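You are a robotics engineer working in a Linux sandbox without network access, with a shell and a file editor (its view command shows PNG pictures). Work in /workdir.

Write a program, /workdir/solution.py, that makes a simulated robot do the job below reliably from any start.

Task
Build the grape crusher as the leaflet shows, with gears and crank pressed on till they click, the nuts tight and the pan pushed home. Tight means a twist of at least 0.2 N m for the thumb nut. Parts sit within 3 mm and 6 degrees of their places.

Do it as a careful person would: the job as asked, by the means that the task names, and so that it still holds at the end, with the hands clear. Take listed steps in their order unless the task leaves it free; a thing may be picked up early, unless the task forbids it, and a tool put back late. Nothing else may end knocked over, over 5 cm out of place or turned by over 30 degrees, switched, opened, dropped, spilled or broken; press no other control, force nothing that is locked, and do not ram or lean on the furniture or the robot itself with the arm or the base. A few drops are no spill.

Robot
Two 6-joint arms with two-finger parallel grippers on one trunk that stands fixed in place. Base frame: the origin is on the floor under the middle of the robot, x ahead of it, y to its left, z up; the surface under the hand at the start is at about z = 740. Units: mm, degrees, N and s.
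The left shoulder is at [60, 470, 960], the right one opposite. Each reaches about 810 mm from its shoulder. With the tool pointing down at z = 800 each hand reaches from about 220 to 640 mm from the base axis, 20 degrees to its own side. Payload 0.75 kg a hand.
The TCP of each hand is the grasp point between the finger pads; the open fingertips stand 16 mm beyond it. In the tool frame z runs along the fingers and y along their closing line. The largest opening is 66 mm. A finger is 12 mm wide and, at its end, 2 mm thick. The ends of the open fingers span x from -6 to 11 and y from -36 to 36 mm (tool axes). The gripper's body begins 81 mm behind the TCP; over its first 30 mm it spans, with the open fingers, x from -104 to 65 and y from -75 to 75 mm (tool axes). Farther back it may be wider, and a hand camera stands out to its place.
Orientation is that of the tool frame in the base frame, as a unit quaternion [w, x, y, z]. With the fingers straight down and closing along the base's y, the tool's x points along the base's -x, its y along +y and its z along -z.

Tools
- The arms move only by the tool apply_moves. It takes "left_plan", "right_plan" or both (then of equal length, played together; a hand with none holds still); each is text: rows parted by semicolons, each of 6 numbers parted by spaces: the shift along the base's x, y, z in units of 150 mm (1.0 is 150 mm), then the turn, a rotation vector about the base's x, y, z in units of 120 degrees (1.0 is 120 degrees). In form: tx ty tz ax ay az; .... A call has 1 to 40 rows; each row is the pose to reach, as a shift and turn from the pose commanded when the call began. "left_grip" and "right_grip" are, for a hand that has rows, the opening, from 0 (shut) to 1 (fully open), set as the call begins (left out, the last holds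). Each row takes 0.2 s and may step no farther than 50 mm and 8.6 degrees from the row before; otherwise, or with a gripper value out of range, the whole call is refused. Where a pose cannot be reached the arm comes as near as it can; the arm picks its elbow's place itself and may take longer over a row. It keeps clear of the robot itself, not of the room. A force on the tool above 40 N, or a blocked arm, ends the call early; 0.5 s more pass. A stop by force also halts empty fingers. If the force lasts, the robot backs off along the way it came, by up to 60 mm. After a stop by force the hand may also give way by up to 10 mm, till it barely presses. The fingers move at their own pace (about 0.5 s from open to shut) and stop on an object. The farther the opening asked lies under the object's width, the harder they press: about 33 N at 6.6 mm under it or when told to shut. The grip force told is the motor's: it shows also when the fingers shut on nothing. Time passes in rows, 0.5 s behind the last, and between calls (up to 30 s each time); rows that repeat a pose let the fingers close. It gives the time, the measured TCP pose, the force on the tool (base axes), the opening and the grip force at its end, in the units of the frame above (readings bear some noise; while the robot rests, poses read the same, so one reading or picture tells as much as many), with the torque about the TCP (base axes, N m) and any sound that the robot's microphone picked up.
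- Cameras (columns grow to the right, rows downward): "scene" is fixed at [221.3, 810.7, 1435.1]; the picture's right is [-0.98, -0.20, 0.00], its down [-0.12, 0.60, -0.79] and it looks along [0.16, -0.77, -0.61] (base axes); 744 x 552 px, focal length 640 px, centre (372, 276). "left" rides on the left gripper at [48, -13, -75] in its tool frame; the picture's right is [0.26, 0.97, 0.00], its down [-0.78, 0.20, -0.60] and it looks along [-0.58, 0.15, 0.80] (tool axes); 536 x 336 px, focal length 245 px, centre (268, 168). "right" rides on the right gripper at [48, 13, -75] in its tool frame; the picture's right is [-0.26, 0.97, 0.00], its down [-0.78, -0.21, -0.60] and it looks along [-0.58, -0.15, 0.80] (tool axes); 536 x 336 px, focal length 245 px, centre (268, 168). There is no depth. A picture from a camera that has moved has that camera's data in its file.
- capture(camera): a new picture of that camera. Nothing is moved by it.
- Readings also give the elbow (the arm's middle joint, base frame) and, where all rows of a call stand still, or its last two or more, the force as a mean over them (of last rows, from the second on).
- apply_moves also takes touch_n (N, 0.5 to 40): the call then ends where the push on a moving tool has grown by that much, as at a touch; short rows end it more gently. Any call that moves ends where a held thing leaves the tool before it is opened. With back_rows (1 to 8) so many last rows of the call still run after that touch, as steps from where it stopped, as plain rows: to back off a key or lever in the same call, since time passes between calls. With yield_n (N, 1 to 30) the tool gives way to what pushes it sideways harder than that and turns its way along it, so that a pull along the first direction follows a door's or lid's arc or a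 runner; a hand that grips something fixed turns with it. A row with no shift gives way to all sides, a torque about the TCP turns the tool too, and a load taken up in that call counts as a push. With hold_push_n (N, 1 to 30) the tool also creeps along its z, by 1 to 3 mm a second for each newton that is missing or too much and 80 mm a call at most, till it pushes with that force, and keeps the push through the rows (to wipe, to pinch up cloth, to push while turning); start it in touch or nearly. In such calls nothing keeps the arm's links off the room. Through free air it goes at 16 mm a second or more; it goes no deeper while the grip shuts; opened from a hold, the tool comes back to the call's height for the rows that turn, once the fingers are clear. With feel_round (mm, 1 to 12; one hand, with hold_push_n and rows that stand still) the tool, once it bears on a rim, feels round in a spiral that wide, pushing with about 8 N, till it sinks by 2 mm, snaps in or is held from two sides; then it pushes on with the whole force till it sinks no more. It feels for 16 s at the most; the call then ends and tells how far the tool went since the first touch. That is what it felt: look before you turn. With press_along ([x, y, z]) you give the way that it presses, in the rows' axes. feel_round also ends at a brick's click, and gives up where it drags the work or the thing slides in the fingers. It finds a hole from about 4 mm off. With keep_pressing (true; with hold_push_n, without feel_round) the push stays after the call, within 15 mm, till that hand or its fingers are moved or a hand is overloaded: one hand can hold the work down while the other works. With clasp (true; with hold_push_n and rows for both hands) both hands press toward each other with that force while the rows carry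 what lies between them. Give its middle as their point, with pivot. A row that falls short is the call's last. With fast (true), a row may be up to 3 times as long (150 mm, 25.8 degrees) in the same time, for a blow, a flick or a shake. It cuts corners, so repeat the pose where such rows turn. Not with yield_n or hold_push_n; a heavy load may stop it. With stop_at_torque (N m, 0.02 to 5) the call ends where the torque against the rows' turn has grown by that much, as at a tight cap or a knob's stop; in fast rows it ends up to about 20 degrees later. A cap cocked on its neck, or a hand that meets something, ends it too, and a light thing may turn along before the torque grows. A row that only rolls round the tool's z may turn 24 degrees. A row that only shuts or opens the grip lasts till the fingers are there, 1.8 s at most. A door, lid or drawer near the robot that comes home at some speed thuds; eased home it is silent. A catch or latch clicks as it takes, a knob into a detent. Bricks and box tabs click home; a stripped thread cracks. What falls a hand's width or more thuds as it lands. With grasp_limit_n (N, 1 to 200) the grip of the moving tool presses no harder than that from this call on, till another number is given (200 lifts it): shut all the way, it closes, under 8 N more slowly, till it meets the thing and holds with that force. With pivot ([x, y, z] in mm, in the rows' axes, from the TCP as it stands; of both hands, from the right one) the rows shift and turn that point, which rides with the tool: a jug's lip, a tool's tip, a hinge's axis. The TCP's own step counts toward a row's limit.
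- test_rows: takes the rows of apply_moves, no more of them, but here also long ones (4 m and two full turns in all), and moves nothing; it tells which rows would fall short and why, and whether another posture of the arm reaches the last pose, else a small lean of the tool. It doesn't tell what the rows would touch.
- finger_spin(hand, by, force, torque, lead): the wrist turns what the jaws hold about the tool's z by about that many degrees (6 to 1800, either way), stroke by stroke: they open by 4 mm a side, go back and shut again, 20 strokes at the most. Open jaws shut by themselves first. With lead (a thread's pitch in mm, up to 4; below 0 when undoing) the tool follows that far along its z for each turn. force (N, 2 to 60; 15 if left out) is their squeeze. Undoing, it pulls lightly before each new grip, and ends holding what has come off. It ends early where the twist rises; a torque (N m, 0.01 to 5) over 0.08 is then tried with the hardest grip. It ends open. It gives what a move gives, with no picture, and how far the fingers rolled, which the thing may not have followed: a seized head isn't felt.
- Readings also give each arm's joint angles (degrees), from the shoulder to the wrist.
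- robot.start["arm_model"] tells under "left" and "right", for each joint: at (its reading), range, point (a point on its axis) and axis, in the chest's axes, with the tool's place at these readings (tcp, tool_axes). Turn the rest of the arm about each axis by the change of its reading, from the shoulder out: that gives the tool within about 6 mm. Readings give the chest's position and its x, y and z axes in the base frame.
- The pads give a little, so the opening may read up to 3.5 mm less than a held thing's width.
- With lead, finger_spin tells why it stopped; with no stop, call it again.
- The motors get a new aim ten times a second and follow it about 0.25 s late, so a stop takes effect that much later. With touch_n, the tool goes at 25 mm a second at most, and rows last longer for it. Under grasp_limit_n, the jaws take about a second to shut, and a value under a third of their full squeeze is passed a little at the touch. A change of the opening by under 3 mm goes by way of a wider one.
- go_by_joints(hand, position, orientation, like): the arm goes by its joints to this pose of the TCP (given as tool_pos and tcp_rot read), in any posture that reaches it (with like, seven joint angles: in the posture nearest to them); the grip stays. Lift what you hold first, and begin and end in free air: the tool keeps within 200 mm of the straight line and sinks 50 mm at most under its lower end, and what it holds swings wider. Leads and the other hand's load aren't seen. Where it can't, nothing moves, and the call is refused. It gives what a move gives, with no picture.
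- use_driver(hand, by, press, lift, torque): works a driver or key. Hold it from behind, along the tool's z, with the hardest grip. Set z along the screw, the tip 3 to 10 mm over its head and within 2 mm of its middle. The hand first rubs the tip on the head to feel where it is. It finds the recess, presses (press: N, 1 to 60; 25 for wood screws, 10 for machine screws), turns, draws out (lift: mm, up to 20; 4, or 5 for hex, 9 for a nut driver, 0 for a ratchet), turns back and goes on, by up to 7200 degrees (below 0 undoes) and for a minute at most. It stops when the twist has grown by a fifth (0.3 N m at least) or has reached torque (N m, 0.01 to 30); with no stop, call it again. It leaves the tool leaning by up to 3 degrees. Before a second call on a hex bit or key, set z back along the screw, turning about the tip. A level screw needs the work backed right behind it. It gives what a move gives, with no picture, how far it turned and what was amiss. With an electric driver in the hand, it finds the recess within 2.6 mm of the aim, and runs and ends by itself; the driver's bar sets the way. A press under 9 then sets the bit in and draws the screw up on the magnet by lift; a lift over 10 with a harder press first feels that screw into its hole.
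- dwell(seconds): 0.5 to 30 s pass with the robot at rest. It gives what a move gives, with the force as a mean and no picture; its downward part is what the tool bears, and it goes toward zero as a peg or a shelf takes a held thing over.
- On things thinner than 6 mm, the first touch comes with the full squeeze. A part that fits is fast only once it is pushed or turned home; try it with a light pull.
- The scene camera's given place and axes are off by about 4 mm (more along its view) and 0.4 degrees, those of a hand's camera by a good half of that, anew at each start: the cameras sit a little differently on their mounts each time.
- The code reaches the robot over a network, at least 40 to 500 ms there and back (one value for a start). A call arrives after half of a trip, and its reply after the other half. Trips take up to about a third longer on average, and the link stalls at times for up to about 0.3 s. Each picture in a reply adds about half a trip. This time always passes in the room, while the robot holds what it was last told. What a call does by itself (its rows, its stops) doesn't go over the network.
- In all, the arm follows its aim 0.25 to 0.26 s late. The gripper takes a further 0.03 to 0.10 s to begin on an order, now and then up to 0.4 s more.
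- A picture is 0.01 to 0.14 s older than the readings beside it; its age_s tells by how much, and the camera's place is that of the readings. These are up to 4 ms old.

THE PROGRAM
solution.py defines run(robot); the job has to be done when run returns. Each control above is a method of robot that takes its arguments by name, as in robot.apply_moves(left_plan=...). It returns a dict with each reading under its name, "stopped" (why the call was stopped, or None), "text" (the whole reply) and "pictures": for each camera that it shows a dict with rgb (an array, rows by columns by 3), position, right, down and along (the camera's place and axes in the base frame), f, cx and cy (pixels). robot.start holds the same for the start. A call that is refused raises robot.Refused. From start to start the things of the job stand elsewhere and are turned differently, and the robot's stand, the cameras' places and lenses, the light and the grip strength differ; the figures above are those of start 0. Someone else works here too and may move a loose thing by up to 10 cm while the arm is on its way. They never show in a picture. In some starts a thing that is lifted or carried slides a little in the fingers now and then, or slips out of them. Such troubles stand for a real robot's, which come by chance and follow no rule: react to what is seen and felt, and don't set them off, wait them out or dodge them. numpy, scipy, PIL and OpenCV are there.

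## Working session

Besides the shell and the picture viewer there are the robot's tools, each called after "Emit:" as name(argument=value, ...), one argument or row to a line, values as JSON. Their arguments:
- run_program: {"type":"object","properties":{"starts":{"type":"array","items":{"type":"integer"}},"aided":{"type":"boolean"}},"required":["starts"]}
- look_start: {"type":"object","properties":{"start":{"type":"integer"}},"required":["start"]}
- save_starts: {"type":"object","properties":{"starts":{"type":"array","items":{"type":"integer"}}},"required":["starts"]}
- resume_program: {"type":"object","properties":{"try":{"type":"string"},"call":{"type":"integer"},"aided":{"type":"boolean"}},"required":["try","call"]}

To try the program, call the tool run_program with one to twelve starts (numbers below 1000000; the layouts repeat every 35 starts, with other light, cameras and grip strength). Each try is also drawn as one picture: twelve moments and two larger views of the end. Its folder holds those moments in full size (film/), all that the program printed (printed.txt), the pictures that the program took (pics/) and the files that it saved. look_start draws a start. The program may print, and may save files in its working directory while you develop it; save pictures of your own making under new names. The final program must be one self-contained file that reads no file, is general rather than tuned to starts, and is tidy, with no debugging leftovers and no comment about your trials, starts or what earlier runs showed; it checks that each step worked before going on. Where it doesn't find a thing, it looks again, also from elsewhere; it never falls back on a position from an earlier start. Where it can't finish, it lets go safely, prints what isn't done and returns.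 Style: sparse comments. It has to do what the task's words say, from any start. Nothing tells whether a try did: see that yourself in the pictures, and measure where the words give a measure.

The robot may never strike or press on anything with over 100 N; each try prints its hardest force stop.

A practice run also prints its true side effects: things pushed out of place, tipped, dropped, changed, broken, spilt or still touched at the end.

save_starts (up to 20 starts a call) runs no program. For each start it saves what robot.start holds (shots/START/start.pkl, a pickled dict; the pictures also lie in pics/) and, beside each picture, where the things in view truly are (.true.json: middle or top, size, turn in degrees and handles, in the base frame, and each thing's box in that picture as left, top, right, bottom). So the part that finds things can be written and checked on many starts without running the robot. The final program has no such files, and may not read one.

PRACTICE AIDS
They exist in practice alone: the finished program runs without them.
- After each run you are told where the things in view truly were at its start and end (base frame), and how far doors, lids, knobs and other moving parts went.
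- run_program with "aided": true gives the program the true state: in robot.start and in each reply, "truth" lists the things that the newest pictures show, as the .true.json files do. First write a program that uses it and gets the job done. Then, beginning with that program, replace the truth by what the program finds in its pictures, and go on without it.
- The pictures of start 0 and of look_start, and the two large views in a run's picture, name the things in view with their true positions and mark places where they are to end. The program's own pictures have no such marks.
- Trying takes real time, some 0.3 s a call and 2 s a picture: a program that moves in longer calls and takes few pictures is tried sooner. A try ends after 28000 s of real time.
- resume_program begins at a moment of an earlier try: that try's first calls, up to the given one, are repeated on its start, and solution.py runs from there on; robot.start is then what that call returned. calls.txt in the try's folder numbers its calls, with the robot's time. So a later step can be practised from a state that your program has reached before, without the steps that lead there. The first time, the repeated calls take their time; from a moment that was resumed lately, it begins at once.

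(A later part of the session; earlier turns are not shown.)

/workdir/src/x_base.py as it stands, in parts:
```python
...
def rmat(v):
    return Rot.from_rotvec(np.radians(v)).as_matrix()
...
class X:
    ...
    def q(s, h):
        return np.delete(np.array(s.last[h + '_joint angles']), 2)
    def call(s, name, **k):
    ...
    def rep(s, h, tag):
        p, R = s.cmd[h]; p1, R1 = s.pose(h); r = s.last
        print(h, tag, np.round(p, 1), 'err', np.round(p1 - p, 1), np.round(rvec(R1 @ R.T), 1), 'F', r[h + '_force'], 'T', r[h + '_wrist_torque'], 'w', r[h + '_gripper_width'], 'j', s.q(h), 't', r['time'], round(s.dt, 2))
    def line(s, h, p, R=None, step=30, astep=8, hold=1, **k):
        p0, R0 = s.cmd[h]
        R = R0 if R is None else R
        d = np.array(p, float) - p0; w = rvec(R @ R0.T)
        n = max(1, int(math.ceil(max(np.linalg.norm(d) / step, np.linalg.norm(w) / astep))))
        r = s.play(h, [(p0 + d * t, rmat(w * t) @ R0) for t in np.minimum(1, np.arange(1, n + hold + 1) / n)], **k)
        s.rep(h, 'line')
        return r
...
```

View /workdir/v/a.png

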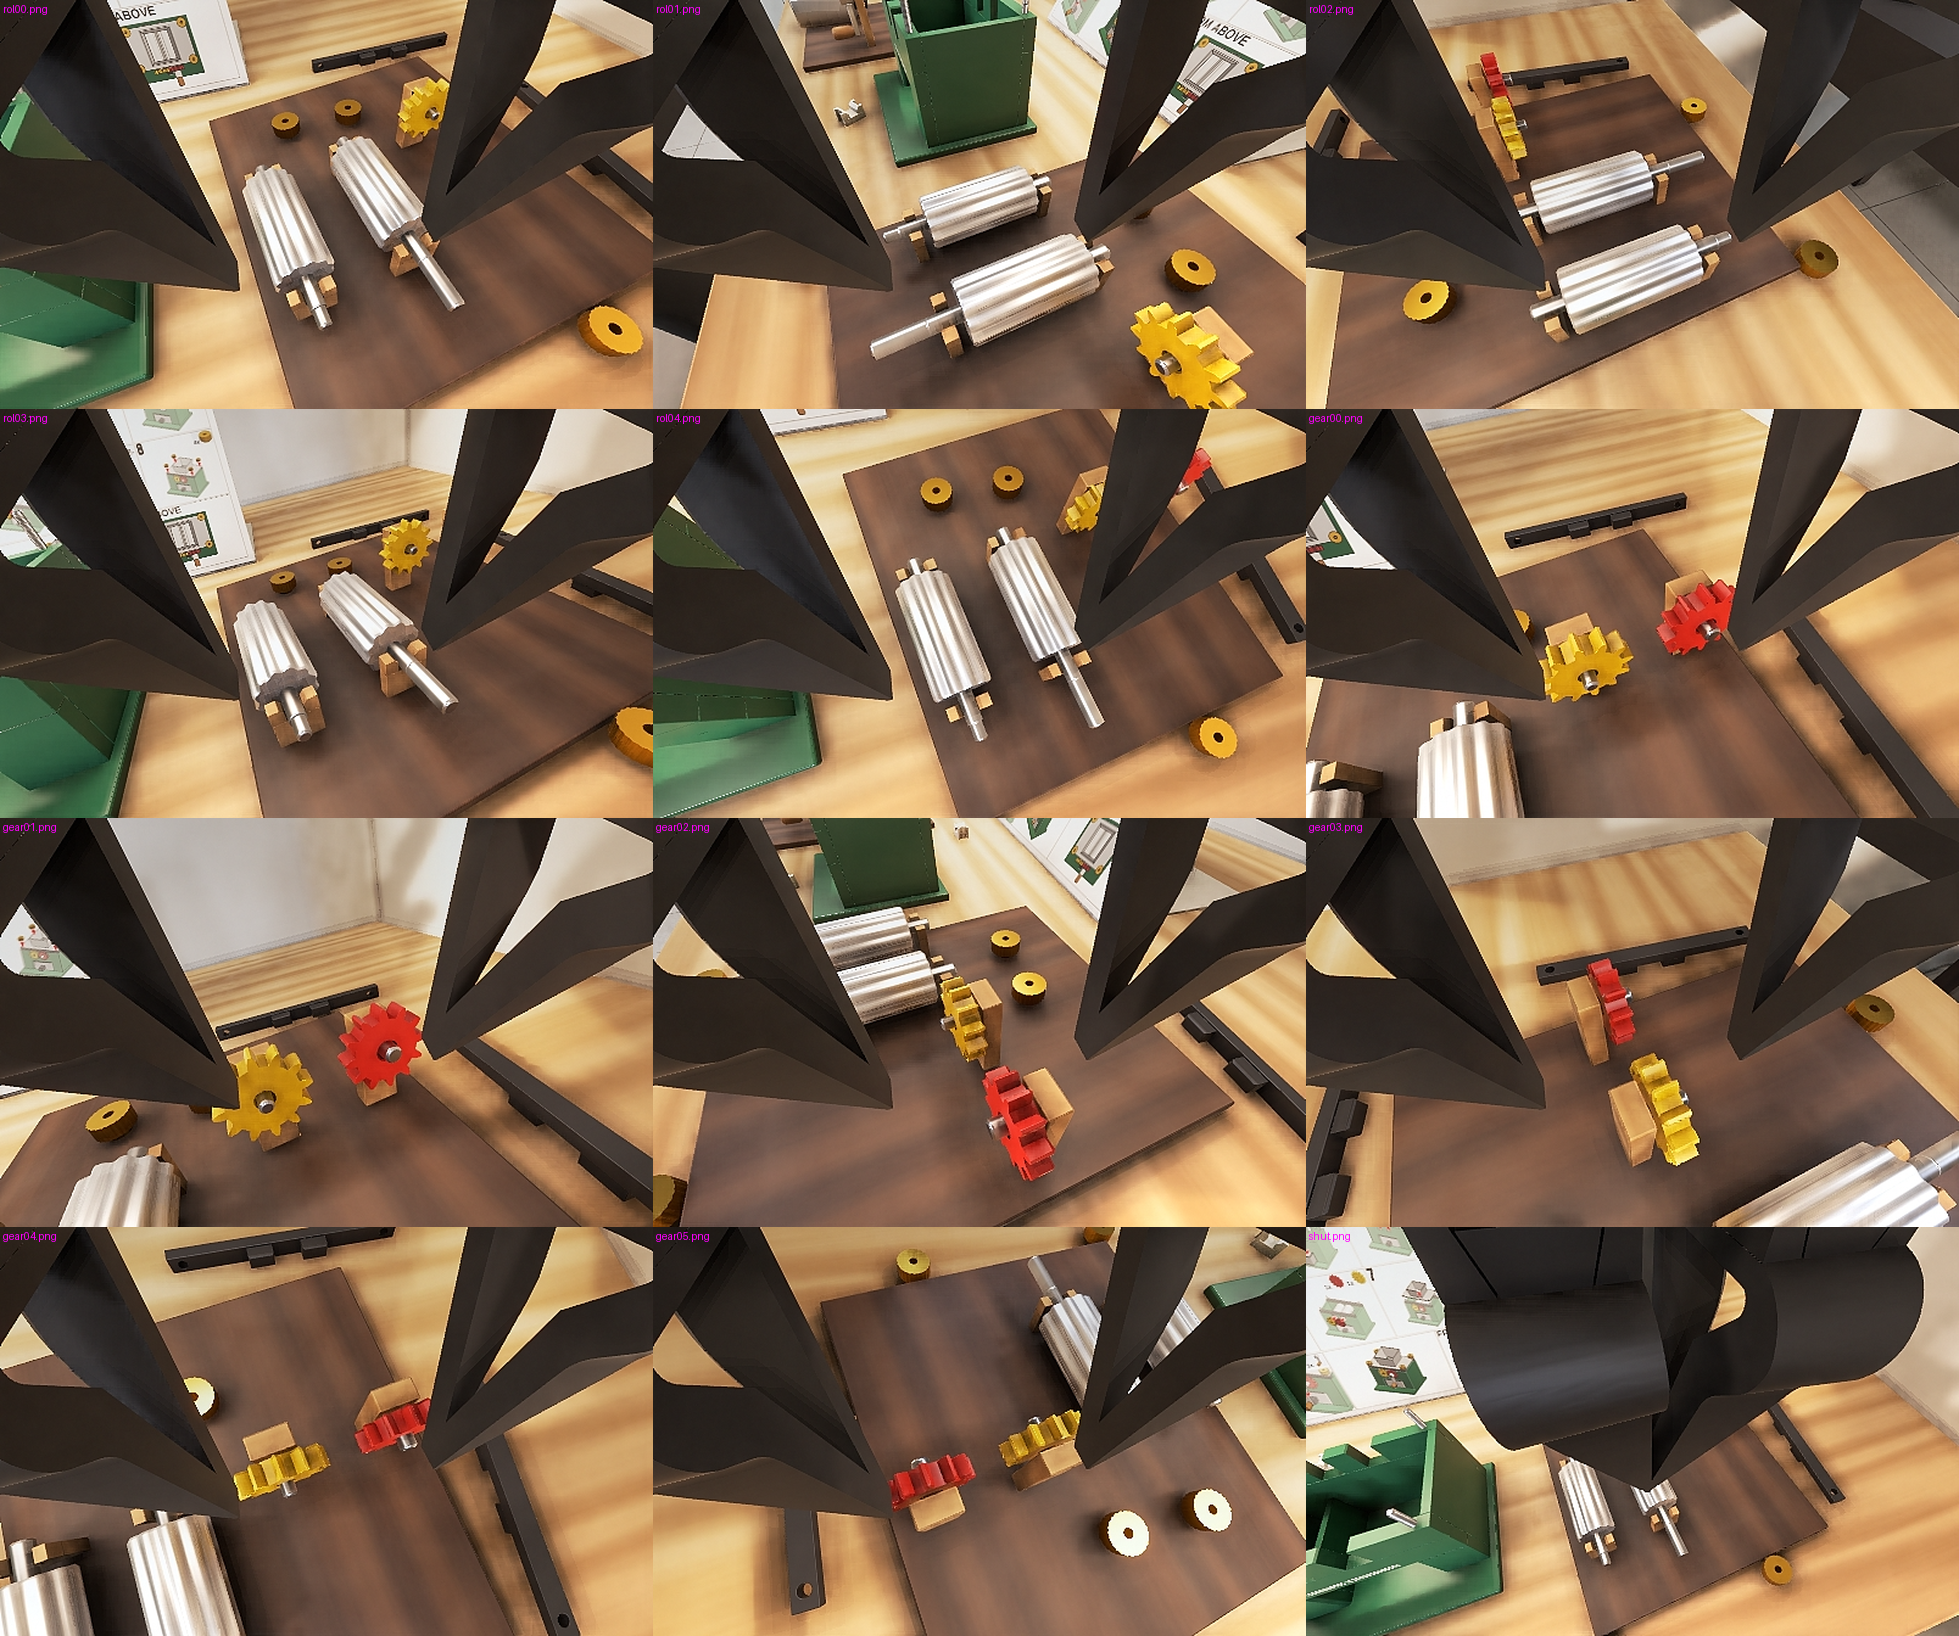

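View /workdir/v/b.png

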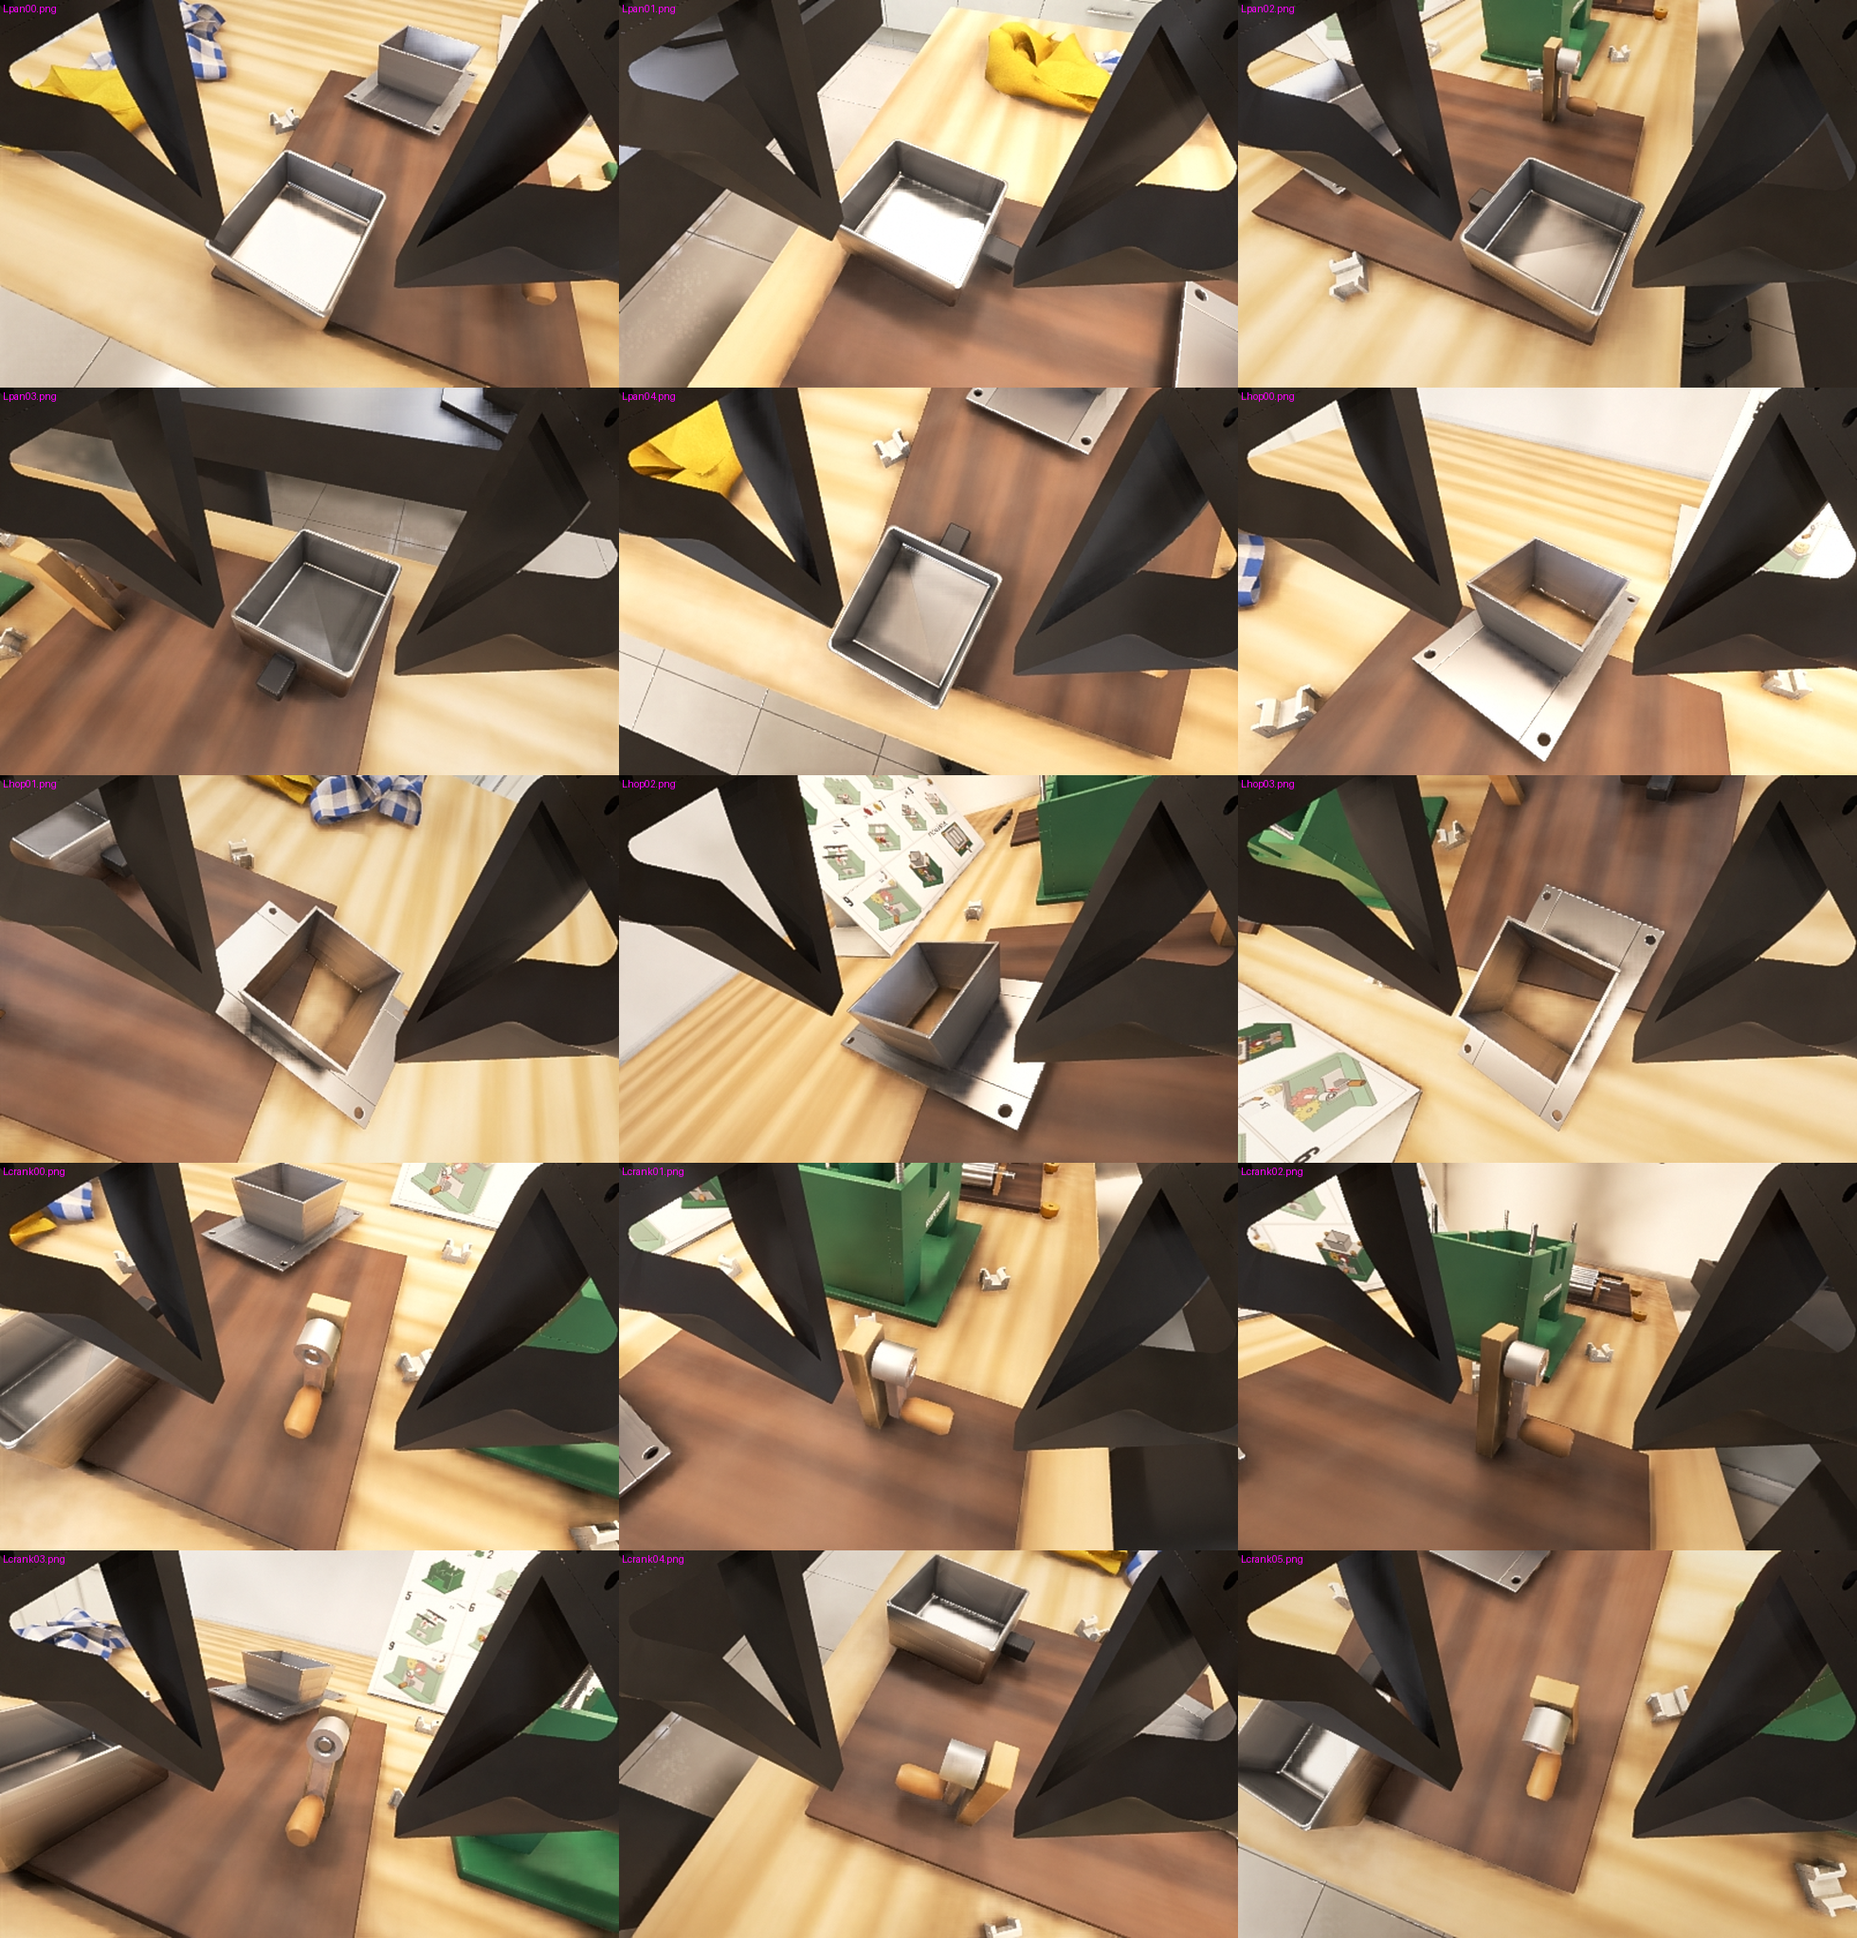

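View /workdir/v/c.png

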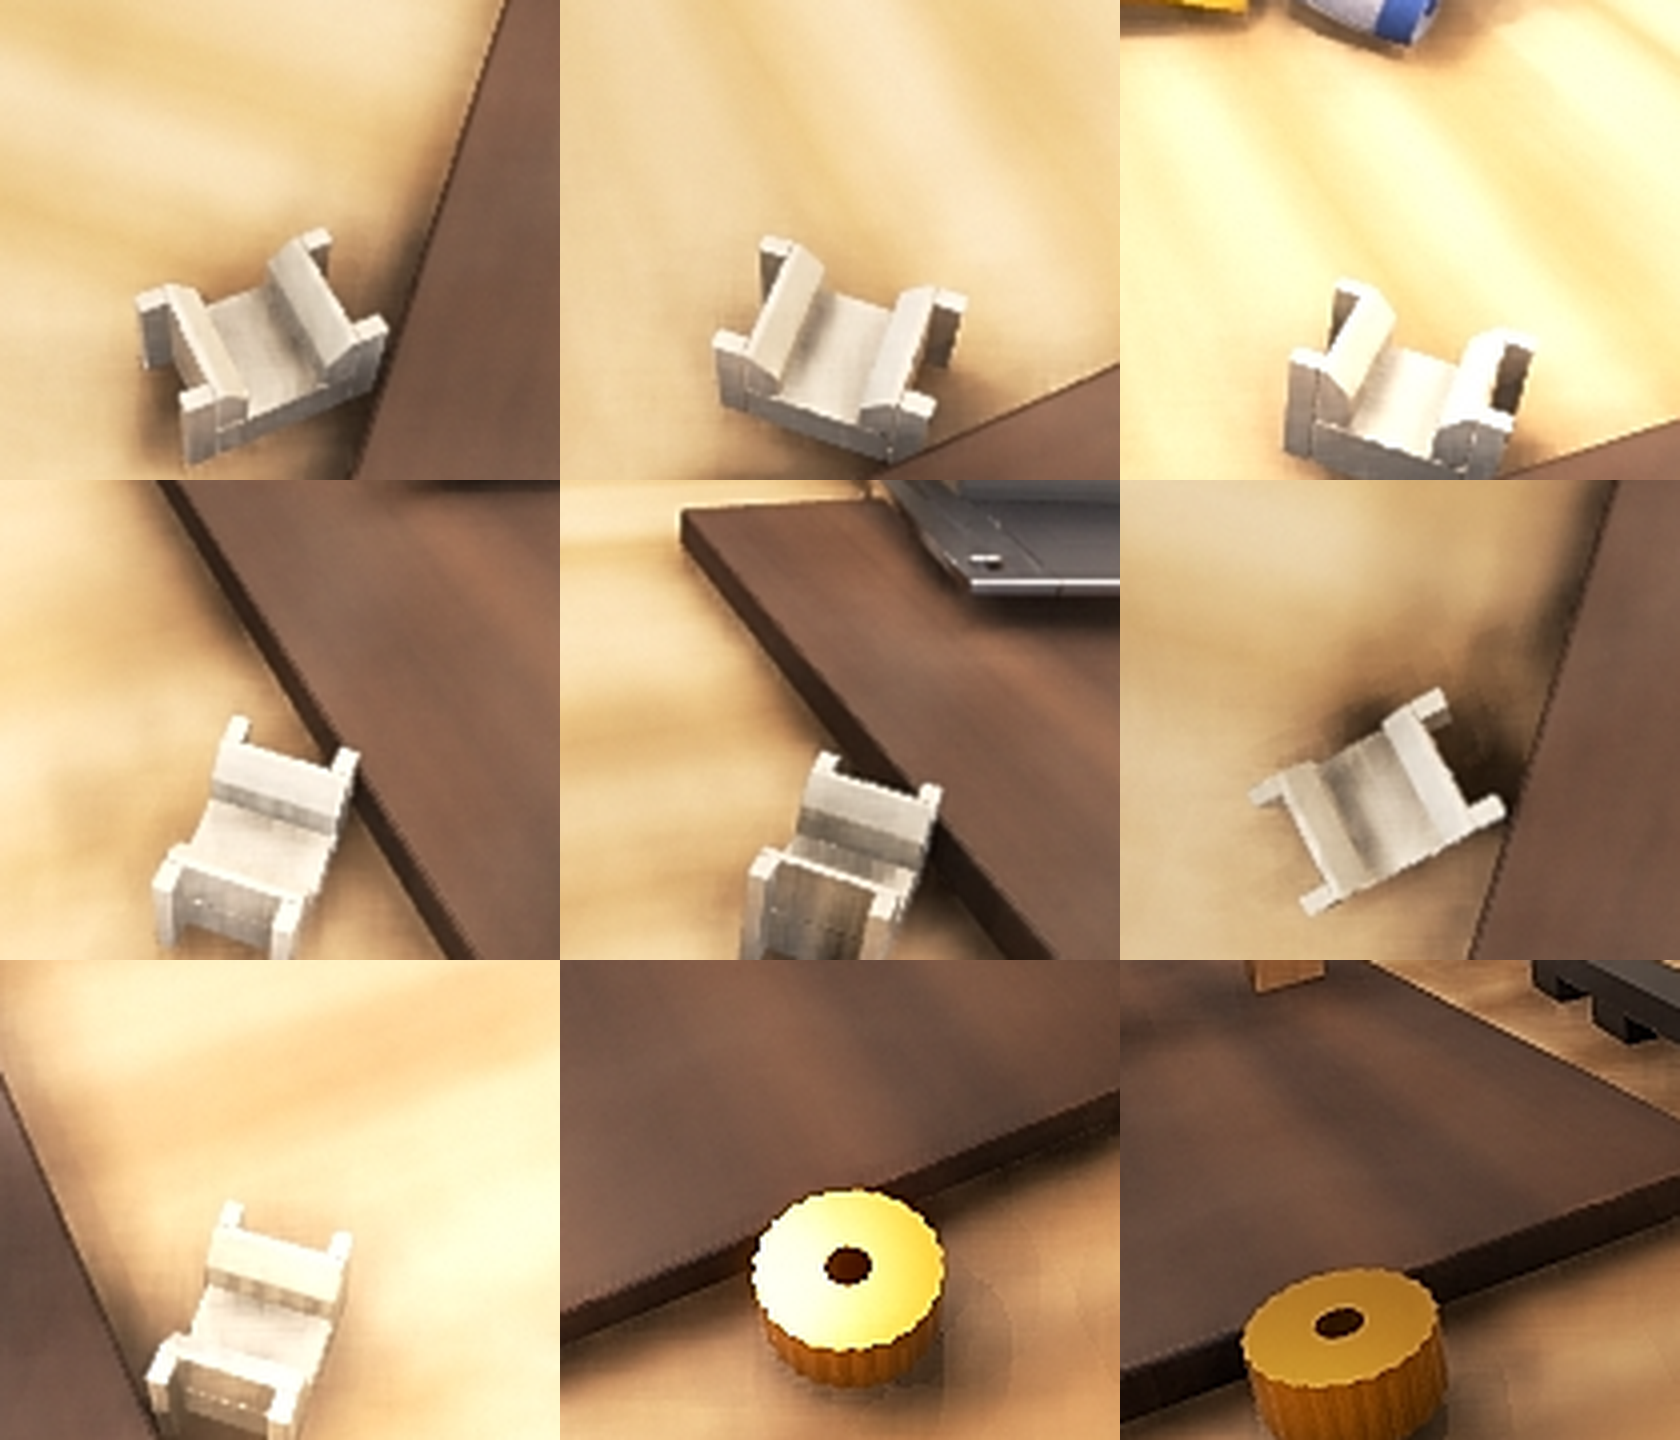

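```bash
cd /workdir; cat > tools/grid.py <<'E'
import sys
from PIL import Image, ImageDraw
# grid.py out scale file l t r b [file l t r b ...]  (original pixel coordinates, ticks every 10 px)
o=sys.argv[1]; s=int(sys.argv[2]); a=sys.argv[3:]
ims=[]
for i in range(0,len(a),5):
    l,t,r,b=map(int,a[i+1:i+5])
    im=Image.open(a[i]).convert('RGB').crop((l,t,r,b)).resize(((r-l)*s,(b-t)*s),Image.BICUBIC)
    d=ImageDraw.Draw(im)
    for x in range((l+19)//20*20,r,20):
        d.text(((x-l)*s+2,0),str(x),fill=(255,0,255))
        for y in range((t+19)//20*20,b,20):
            d.rectangle(((x-l)*s-1,(y-t)*s-1,(x-l)*s+1,(y-t)*s+1),fill=(255,0,255))
    for y in range((t+19)//20*20,b,20): d.text((0,(y-t)*s+2),str(y),fill=(255,0,255))
    ims.append(im)
cols=max(1,1950//max(i.width for i in ims)); w=max(i.width for i in ims); h=max(i.height for i in ims)
cols=min(cols,len(ims))
W=Image.new('RGB',(w*cols,h*((len(ims)+cols-1)//cols)))
for i,im in enumerate(ims): W.paste(im,((i%cols)*w,(i//cols)*h))
W.save(o)
E
cat > src/v_core.py <<'E'
from scipy.spatial import ConvexHull
from scipy import ndimage


def pose(R=None, p=(0, 0, 0)):
    T = np.eye(4)
    if R is not None:
        T[:3, :3] = R
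    T[:3, 3] = p
    return T


def inv(T):
    return pose(T[:3, :3].T, -T[:3, :3].T @ T[:3, 3])


def put(T, P):
    return np.asarray(P, float) @ T[:3, :3].T + T[:3, 3]


def unit(v):
    v = np.asarray(v, float)
    return v / np.maximum(np.linalg.norm(v, axis=-1, keepdims=True), 1e-12)


def box(x0, x1, y0, y1, z0, z1):
    return np.array([[x, y, z] for x in (x0, x1) for y in (y0, y1) for z in (z0, z1)], float)


def ring(axis, c, r, n=24, phase=0.0):
    a = (np.arange(n) + phase) * 2 * np.pi / n
    P = np.zeros((n, 3))
    P[:, (axis + 1) % 3], P[:, (axis + 2) % 3] = r * np.cos(a), r * np.sin(a)
    return P + c


def cyl(axis, c, r, a0, a1, n=24):
    e = np.eye(3)[axis]
    return np.vstack([ring(axis, c + a0 * e, r, n), ring(axis, c + a1 * e, r, n)])


class Shape:
    """A union of convex solids with sample points along its edges; marks are outlines drawn on a face."""

    def __init__(self, solids, step, marks=()):
        self.solids = solids
        self.V = np.vstack(list(solids) + [m for m, _ in marks])
        planes, edges, base = [], [], 0
        for k, S in enumerate(solids):
            hull = ConvexHull(S)
            eq = hull.equations
            planes.append(eq[np.unique(np.round(eq, 4) + 0.0, axis=0, return_index=True)[1]])
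            for i, tri in enumerate(hull.simplices):
                for j, o in enumerate(hull.neighbors[i]):
                    if o > i and eq[i, :3] @ eq[o, :3] < 0.9995:
                        a, b = np.delete(tri, j) + base
                        edges.append((a, b, eq[i, :3], eq[o, :3], k))
            base += len(S)
        for M, n in marks:
            edges += [(base + i, base + (i + 1) % len(M), np.array(n, float), np.array(n, float), -1) for i in range(len(M))]
            base += len(M)
        self.first = np.cumsum([0] + [len(p) for p in planes[:-1]])
        self.planes = np.vstack(planes)
        rows = []
        for a, b, n1, n2, k in edges:
            length = np.linalg.norm(self.V[a] - self.V[b])
            m = max(1, round(length / step))
            rows += [(a, b, (i + 0.5) / m, k, length / m, *n1, *n2) for i in range(m)]
        rows = np.array(rows)
        a, b, t = rows[:, 0].astype(int), rows[:, 1].astype(int), rows[:, 2:3]
        P, n1, n2 = self.V[a] * (1 - t) + self.V[b] * t, rows[:, 5:8], rows[:, 8:11]
        cos = (n1 * n2).sum(1, keepdims=True)
        out = [~self.holds(P + 0.1 * d) for d in (unit(n1 * cos - n2) + 0.3 * n1, unit(n2 * cos - n1) + 0.3 * n2, n1 + n2)]
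        mark, convex, hollow = rows[:, 3] < 0, out[0] & out[1] & out[2], (out[0] ^ out[1]) & ~out[2]
        keep = mark | convex | hollow
        self.a, self.b, self.t = a[keep], b[keep], t[keep]
        self.P, self.n1, self.n2 = P[keep], n1[keep], n2[keep]
        self.T = unit(self.V[self.b] - self.V[self.a])
        self.part, self.length = rows[keep, 3].astype(int), rows[keep, 4]
        self.round = ((cos[:, 0] > 0.85) & ~mark)[keep]
        self.hollow = (hollow & ~mark)[keep]
        self.mid = (self.V.min(0) + self.V.max(0)) / 2
        self.radius = np.linalg.norm(self.V - self.mid, axis=1).max()

    def depth(self, P):
        """Roughly the distance of each point from the shape, below zero inside."""
        return np.maximum.reduceat(P @ self.planes[:, :3].T + self.planes[:, 3], self.first, axis=1).min(1)

    def holds(self, P):
        return self.depth(P) < 0

    def hides(self, eye, P, grow=-0.05):
        d0 = self.planes[:, :3] @ eye + self.planes[:, 3] - grow
        rate = (P - eye) @ self.planes[:, :3].T
        rate[np.abs(rate) < 1e-9] = -1e-9
        t = -d0 / rate
        enter = np.maximum.reduceat(np.where(rate < 0, t, 0.0), self.first, axis=1)
        leave = np.minimum.reduceat(np.where(rate > 0, t, 1.0), self.first, axis=1)
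        return (enter < leave).any(1)

    def seen(self, eye):
        """Indices of the edge samples in sight from eye, and which of them lie on an outline."""
        f1, f2 = (((eye - self.P) * n).sum(1) > 0 for n in (self.n1, self.n2))
        i = np.flatnonzero(np.where(self.round, f1 ^ f2, f1 | f2))
        i = i[~self.hides(eye, self.P[i])]
        return i, (f1 ^ f2)[i] & ~self.hollow[i]


class View:
    """A picture with its camera's pose (camera to base)."""

    def __init__(self, pic):
        self.rgb = np.asarray(pic['rgb'])
        self.f, self.c = pic['f'], np.array([pic['cx'] - 0.5, pic['cy'] - 0.5])
        U, _, Vt = np.linalg.svd(np.array([pic['right'], pic['down'], pic['along']], float).T)
        self.T = pose(U @ Vt, pic['position'])
        self.h, self.w = self.rgb.shape[:2]
        self.free = np.ones((self.h, self.w), bool)
        self.img = np.log(cv2.GaussianBlur(self.rgb.astype(np.float32), (0, 0), 0.7) + 40)

    def pixel(self, Q):
        return Q[..., :2] / np.maximum(Q[..., 2:], 1.0) * self.f + self.c

    def project(self, P):
        return self.pixel(put(inv(self.T), P))

    def rays(self, uv):
        uv = (np.asarray(uv, float) - self.c) / self.f
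        return np.concatenate([uv, np.ones_like(uv[..., :1])], -1) @ self.T[:3, :3].T

    def on_plane(self, uv, z):
        d = self.rays(uv)
        return self.T[:3, 3] + d * ((z - self.T[2, 3]) / d[..., 2:])

    def clear(self, uv, margin=2):
        u, v = np.rint(uv[..., 0]).astype(int), np.rint(uv[..., 1]).astype(int)
        inside = (u >= margin) & (u < self.w - margin) & (v >= margin) & (v < self.h - margin)
        return inside & self.free[np.clip(v, 0, self.h - 1), np.clip(u, 0, self.w - 1)]

    def sample(self, uv, img=None):
        uv = uv.astype(np.float32)
        return cv2.remap(self.img if img is None else img, uv[..., 0], uv[..., 1], cv2.INTER_LINEAR, borderMode=cv2.BORDER_REPLICATE)
E
cat > tools/dev.py <<'E'
import pickle,sys,os
sys.path.insert(0,'/workdir/tools')
exec(open('/workdir/src/x_base.py').read())
exec(open('/workdir/src/v_core.py').read())
from PIL import Image, ImageDraw
from scipy.optimize import least_squares
np.set_printoptions(precision=2,suppress=True,linewidth=170)
def load(f):
    r=pickle.load(open(f,'rb')); v=View(r); v.rec=r; v.name=f.split('/')[-1]; v.T0=v.T.copy()
    if r['cam']!='scene':
        h=r['cam']; v.hand=h; v.width=r['read'][h+'_gripper_width']; v.q=np.delete(r['read'][h+'_joint angles'],2)
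        g=v.rgb.max(2).astype(float)
    return v
def overlay(v,items,s=3,crop=None,flip=False):
    im=Image.fromarray(v.rgb).resize((v.w*s,v.h*s),Image.BICUBIC); d=ImageDraw.Draw(im)
    for sh,T in items:
        C=inv(v.T)@T; i,o=sh.seen(inv(C)[:3,3])
        a=v.pixel(put(C,sh.P[i]-sh.T[i]*sh.length[i,None]*.25)); b=v.pixel(put(C,sh.P[i]+sh.T[i]*sh.length[i,None]*.25))
        ok=v.clear(a)
        for p,q,k in zip((a+.5)*s-.5,(b+.5)*s-.5,ok): d.line((*p,*q),fill=(255,0,255) if k else (0,200,255))
    if crop is not None: im=im.crop([int(x*s) for x in crop])
    return im.rotate(180) if flip else im
def sheet(ims,out,cols):
    w=max(i.width for i in ims); h=max(i.height for i in ims)
    W=Image.new('RGB',(w*cols,h*((len(ims)+cols-1)//cols)))
    for i,im in enumerate(ims): W.paste(im,((i%cols)*w,(i//cols)*h))
    W.save(out)
E
d=runs/006_start0; python3 tools/grid.py v/a.png 3 $d/f08.png 50 0 420 230 $d/f10.png 130 60 400 300; python3 tools/grid.py v/b.png 3 $d/f04.png 110 0 400 270 $d/f09.png 140 40 400 280
```

```text
(no output)
```

View /workdir/v/a.png

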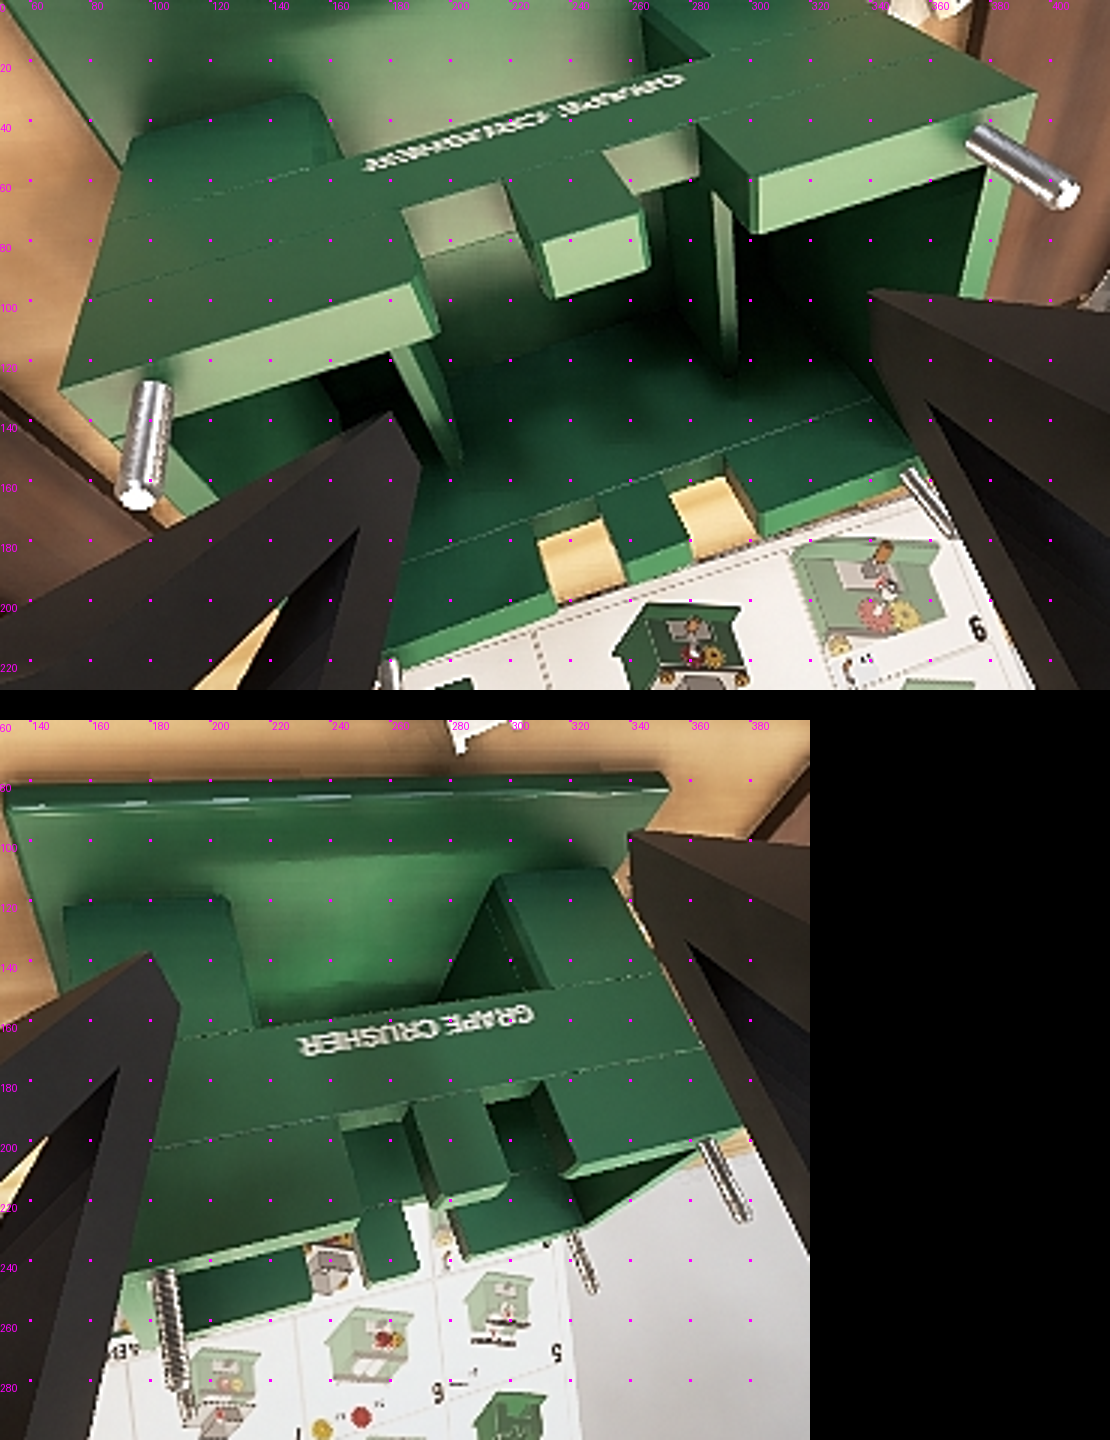

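View /workdir/v/b.png

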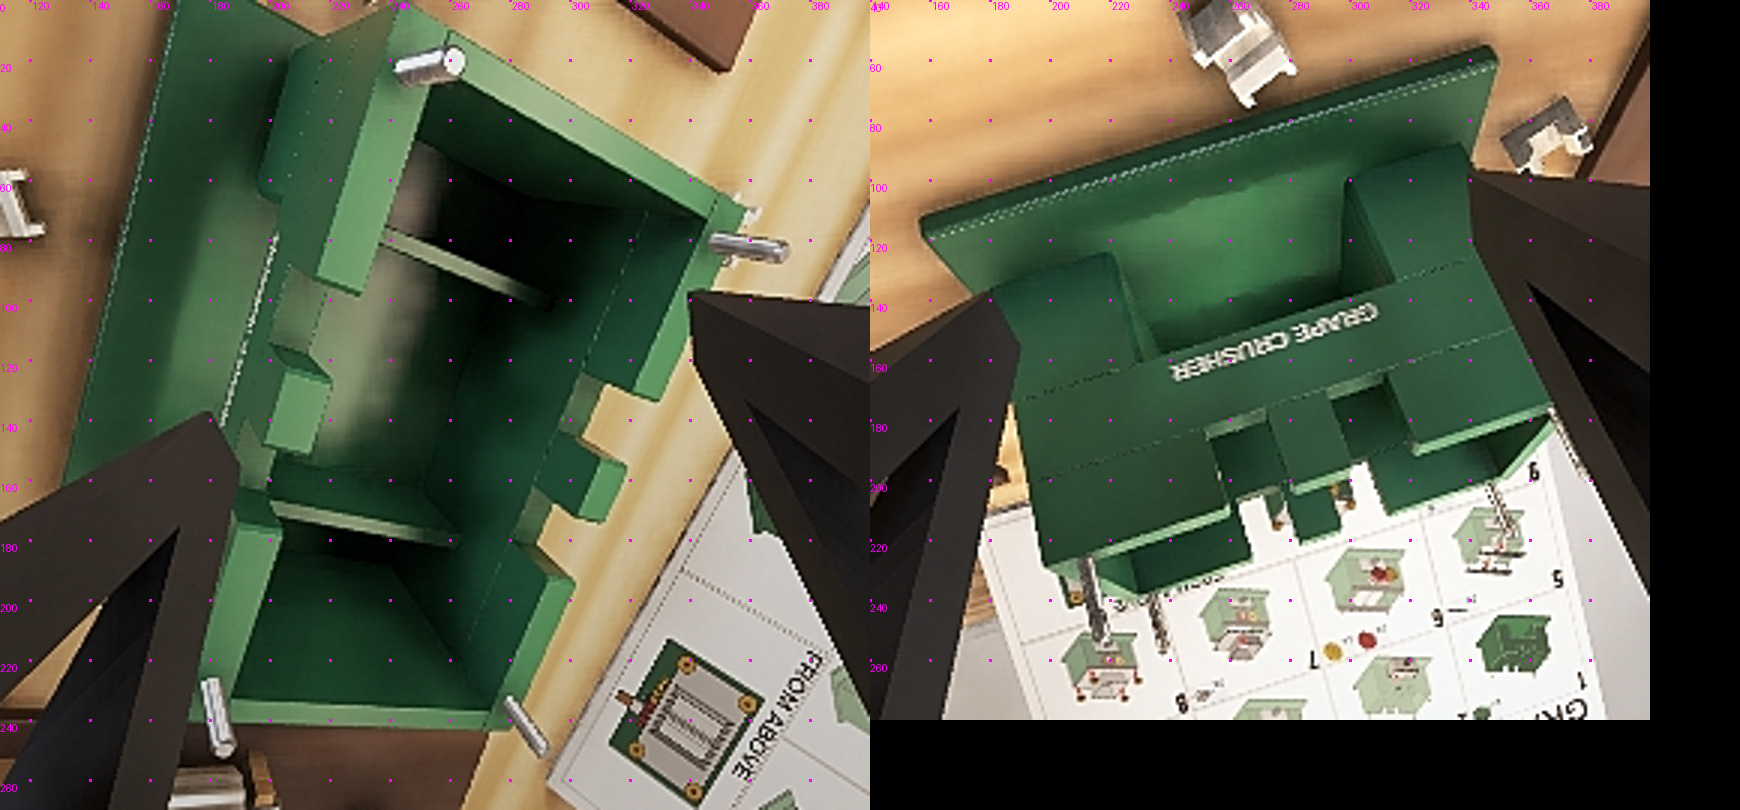

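```bash
cd /workdir; cat > tools/b1.py <<'E'
exec(open('/workdir/tools/dev.py').read())
d='runs/006_start0/'
P0=dict(W=90,X=57,Xi=45,H=120,sx=51,sy=80,a=-25,b=2,c=18,e=45,A=-22,B=0,C=20,E=42,sz=95,oy0=-35,oy1=55,oz=60,bz=8,bx0=-95,gz=55)
def pts(p):
    g=lambda k:p[k]
    W,X,Xi,H=p['W'],p['X'],p['Xi'],p['H']
    L={}
    L['f08']=((50,0,0,0),[((-X,-W,H),60,389),((-X,W,H),1036,94),((-X,p['a'],H),408,283),((-Xi,p['a'],H),435,337),((-X,p['b'],H),542,243),((-X,p['c'],H),637,211),((-Xi,p['c'],H),646,268),((-Xi,p['b'],H),555,298),((-X,p['e'],H),759,176),((-Xi,p['e'],H),758,233),
      ((-X,p['A'],p['sz']),400,208),((-X,p['B'],p['sz']),500,180),((-X,p['C'],p['sz']),603,151),((-X,p['E'],p['sz']),695,122),((-p['sx'],-p['sy'],142),137,497),((-p['sx'],p['sy'],142),1066,194),((Xi,p['a'],H),555,597),((Xi,p['b'],H),628,566),((Xi,p['c'],H),692,545),((Xi,p['e'],H),760,513),((-X,-W,p['bz']),132,136)])
    L['f10']=((130,60,0,720),[((p['bx0'],-100,p['bz']),5,806),((p['bx0'],100,p['bz']),669,790),((p['bx0'],100,0),662,772),((-X,-W,p['bz']),64,906),((-X,p['oy0'],p['bz']),223,896),((-X,p['oy1'],p['bz']),503,874),((-X,W,p['bz']),607,867),((-X,W,H),744,1128),((-X,p['oy0'],p['oz']),256,1026),((-X,p['oy1'],p['oz']),553,990),
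      ((-X,p['A'],p['sz']),339,1118),((-X,p['B'],p['sz']),405,1104),((-X,p['C'],p['sz']),479,1092),((-X,p['E'],p['sz']),541,1080),((-X,p['a'],H),353,1220),((-X,p['b'],H),440,1196),((-X,p['c'],H),505,1184),((-X,p['e'],H),580,1167),((-p['sx'],p['sy'],142),745,1218),((p['sx'],p['sy'],142),594,1291)])
    L['f04']=((110,0,0,0),[((X,W,H),744,206),((-p['sx'],p['sy'],142),454,62),((p['sx'],p['sy'],142),782,252),((-p['sx'],-p['sy'],142),225,748),((p['sx'],-p['sy'],142),545,750),((-X,p['e'],H),316,279),((-Xi,p['e'],H),361,292),((X,p['e'],H),659,399),((X,p['a'],H),575,584),((X,-W,H),503,730),((-X,-W,H),190,722),((-Xi,p['c'],H),331,381),((-X,p['b'],H),264,445)])
    L['f09']=((140,40,870,0),[((p['bx0'],-100,0),920,218),((p['bx0'],100,0),1490,46),((p['bx0'],100,p['bz']),1498,62),((-X,W,H),1550,404),((-X,-W,H),1044,564),((-X,W,p['bz']),1462,143),((-X,p['oy0'],p['oz']),1144,360),((-X,p['oy1'],p['oz']),1396,283),((-X,p['A'],p['sz']),1205,429),((-X,p['E'],p['sz']),1380,373),((X,W,H),1502,480),((-X,p['e'],H),1418,444)])
    return L
V={k:load(d+k+'.pkl') for k in ('f08','f10','f04','f09')}
ks=list(P0)
def res(x):
    p=dict(zip(ks,x)); r=[]
    F=pose(None,[465-(p['bx0']+79),-50,740])
    for j,(k,((l,t,ox,oy),L)) in enumerate(pts(p).items()):
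        v=V[k]; e=x[len(ks)+6*j:][:6]
        v.T=pose(rmat(e[:3])@v.T0[:3,:3],v.T0[:3,3]+e[3:])
        uv=np.array([[l+(a-ox)/3-.5,t+(b-oy)/3-.5] for _,a,b in L])
        r+=list((v.project(put(F,[q for q,_,_ in L]))-uv).ravel())
        r+=list(e[:3]*.01)+list(e[3:]*.01)
    return np.r_[r,(x[:len(ks)]-list(P0.values()))*.001]
s=least_squares(res,np.r_[list(P0.values()),np.zeros(24)],loss='soft_l1')
print({k:round(float(v),1) for k,v in zip(ks,s.x)}); print(s.x[len(ks):].reshape(-1,6)); print(np.round(res(s.x),1))
E
python3 tools/b1.py
```

```text
{'W': 93.1, 'X': 57.0, 'Xi': 45.5, 'H': 116.4, 'sx': 51.1, 'sy': 81.6, 'a': -33.5, 'b': -9.3, 'c': 9.6, 'e': 33.4, 'A': -31.3, 'B': -11.1, 'C': 11.3, 'E': 32.0, 'sz': 88.3, 'oy0': -46.8, 'oy1': 49.7, 'oz': 57.0, 'bz': 7.9, 'bx0': -94.5, 'gz': 55.0}
[[  4.     1.62  -3.86  -0.01   3.4    7.01]
 [  3.26   2.48  -4.72  -6.03   5.37   5.45]
 [  3.75   1.22  -3.52   3.29   1.65  10.  ]
 [  2.54   1.4   -3.93 -12.39   6.41  -2.14]]
[-0.3  0.5 -0.1 -0.6  0.6  0.1 -0.7 -0.4 -0.4  0.1  0.7  0.8  0.5  0.   0.1 -0.3 -0.3  0.3  0.3 -0.   0.9  0.1 -0.1 -0.   0.1 -0.4  0.2  0.2 -0.2 -0.1 -0.1 -0.3 -2.7
 -0.7 -0.3 -0.2 -1.2 -0.7  1.2  0.8  0.1  0.5  0.   0.  -0.  -0.   0.   0.1  0.3  0.4  0.9 -0.8 -0.2 -0.3 -0.3 -0.1  0.9 -0.6 -0.4  0.1 -0.8 -0.  -0.1  0.1  0.1  0.4
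 -0.1 -0.8 -1.  -0.2  0.3  0.2 -0.4 -0.1 -0.4  0.1  0.5 -0.5  0.7  0.8  0.2 -0.2 -0.  -0.2 -0.6  0.9  0.2  1.1  0.   0.  -0.  -0.1  0.1  0.1  0.3  0.9 -0.1 -0.2 -0.4
 -0.1  0.3  0.5  0.1 -0.1  0.  -0.8  0.   0.2 -0.1  0.1  0.  -0.1  2.3 -0.8 -3.4 -0.5 -0.   1.4  0.2 -0.2  0.   0.  -0.   0.   0.   0.1  0.5 -1.  -0.2  0.4  0.3  0.7
 11.7 -3.   0.1  0.1 -1.  -0.  -1.5  0.4  0.4 -0.2 -0.3 -0.1  0.3  0.4  0.3 -1.5 -1.2  1.5  0.   0.  -0.  -0.1  0.1 -0.   0.  -0.   0.  -0.   0.   0.  -0.  -0.  -0.
 -0.  -0.  -0.  -0.  -0.  -0.  -0.  -0.  -0.  -0.   0.   0. ]
```

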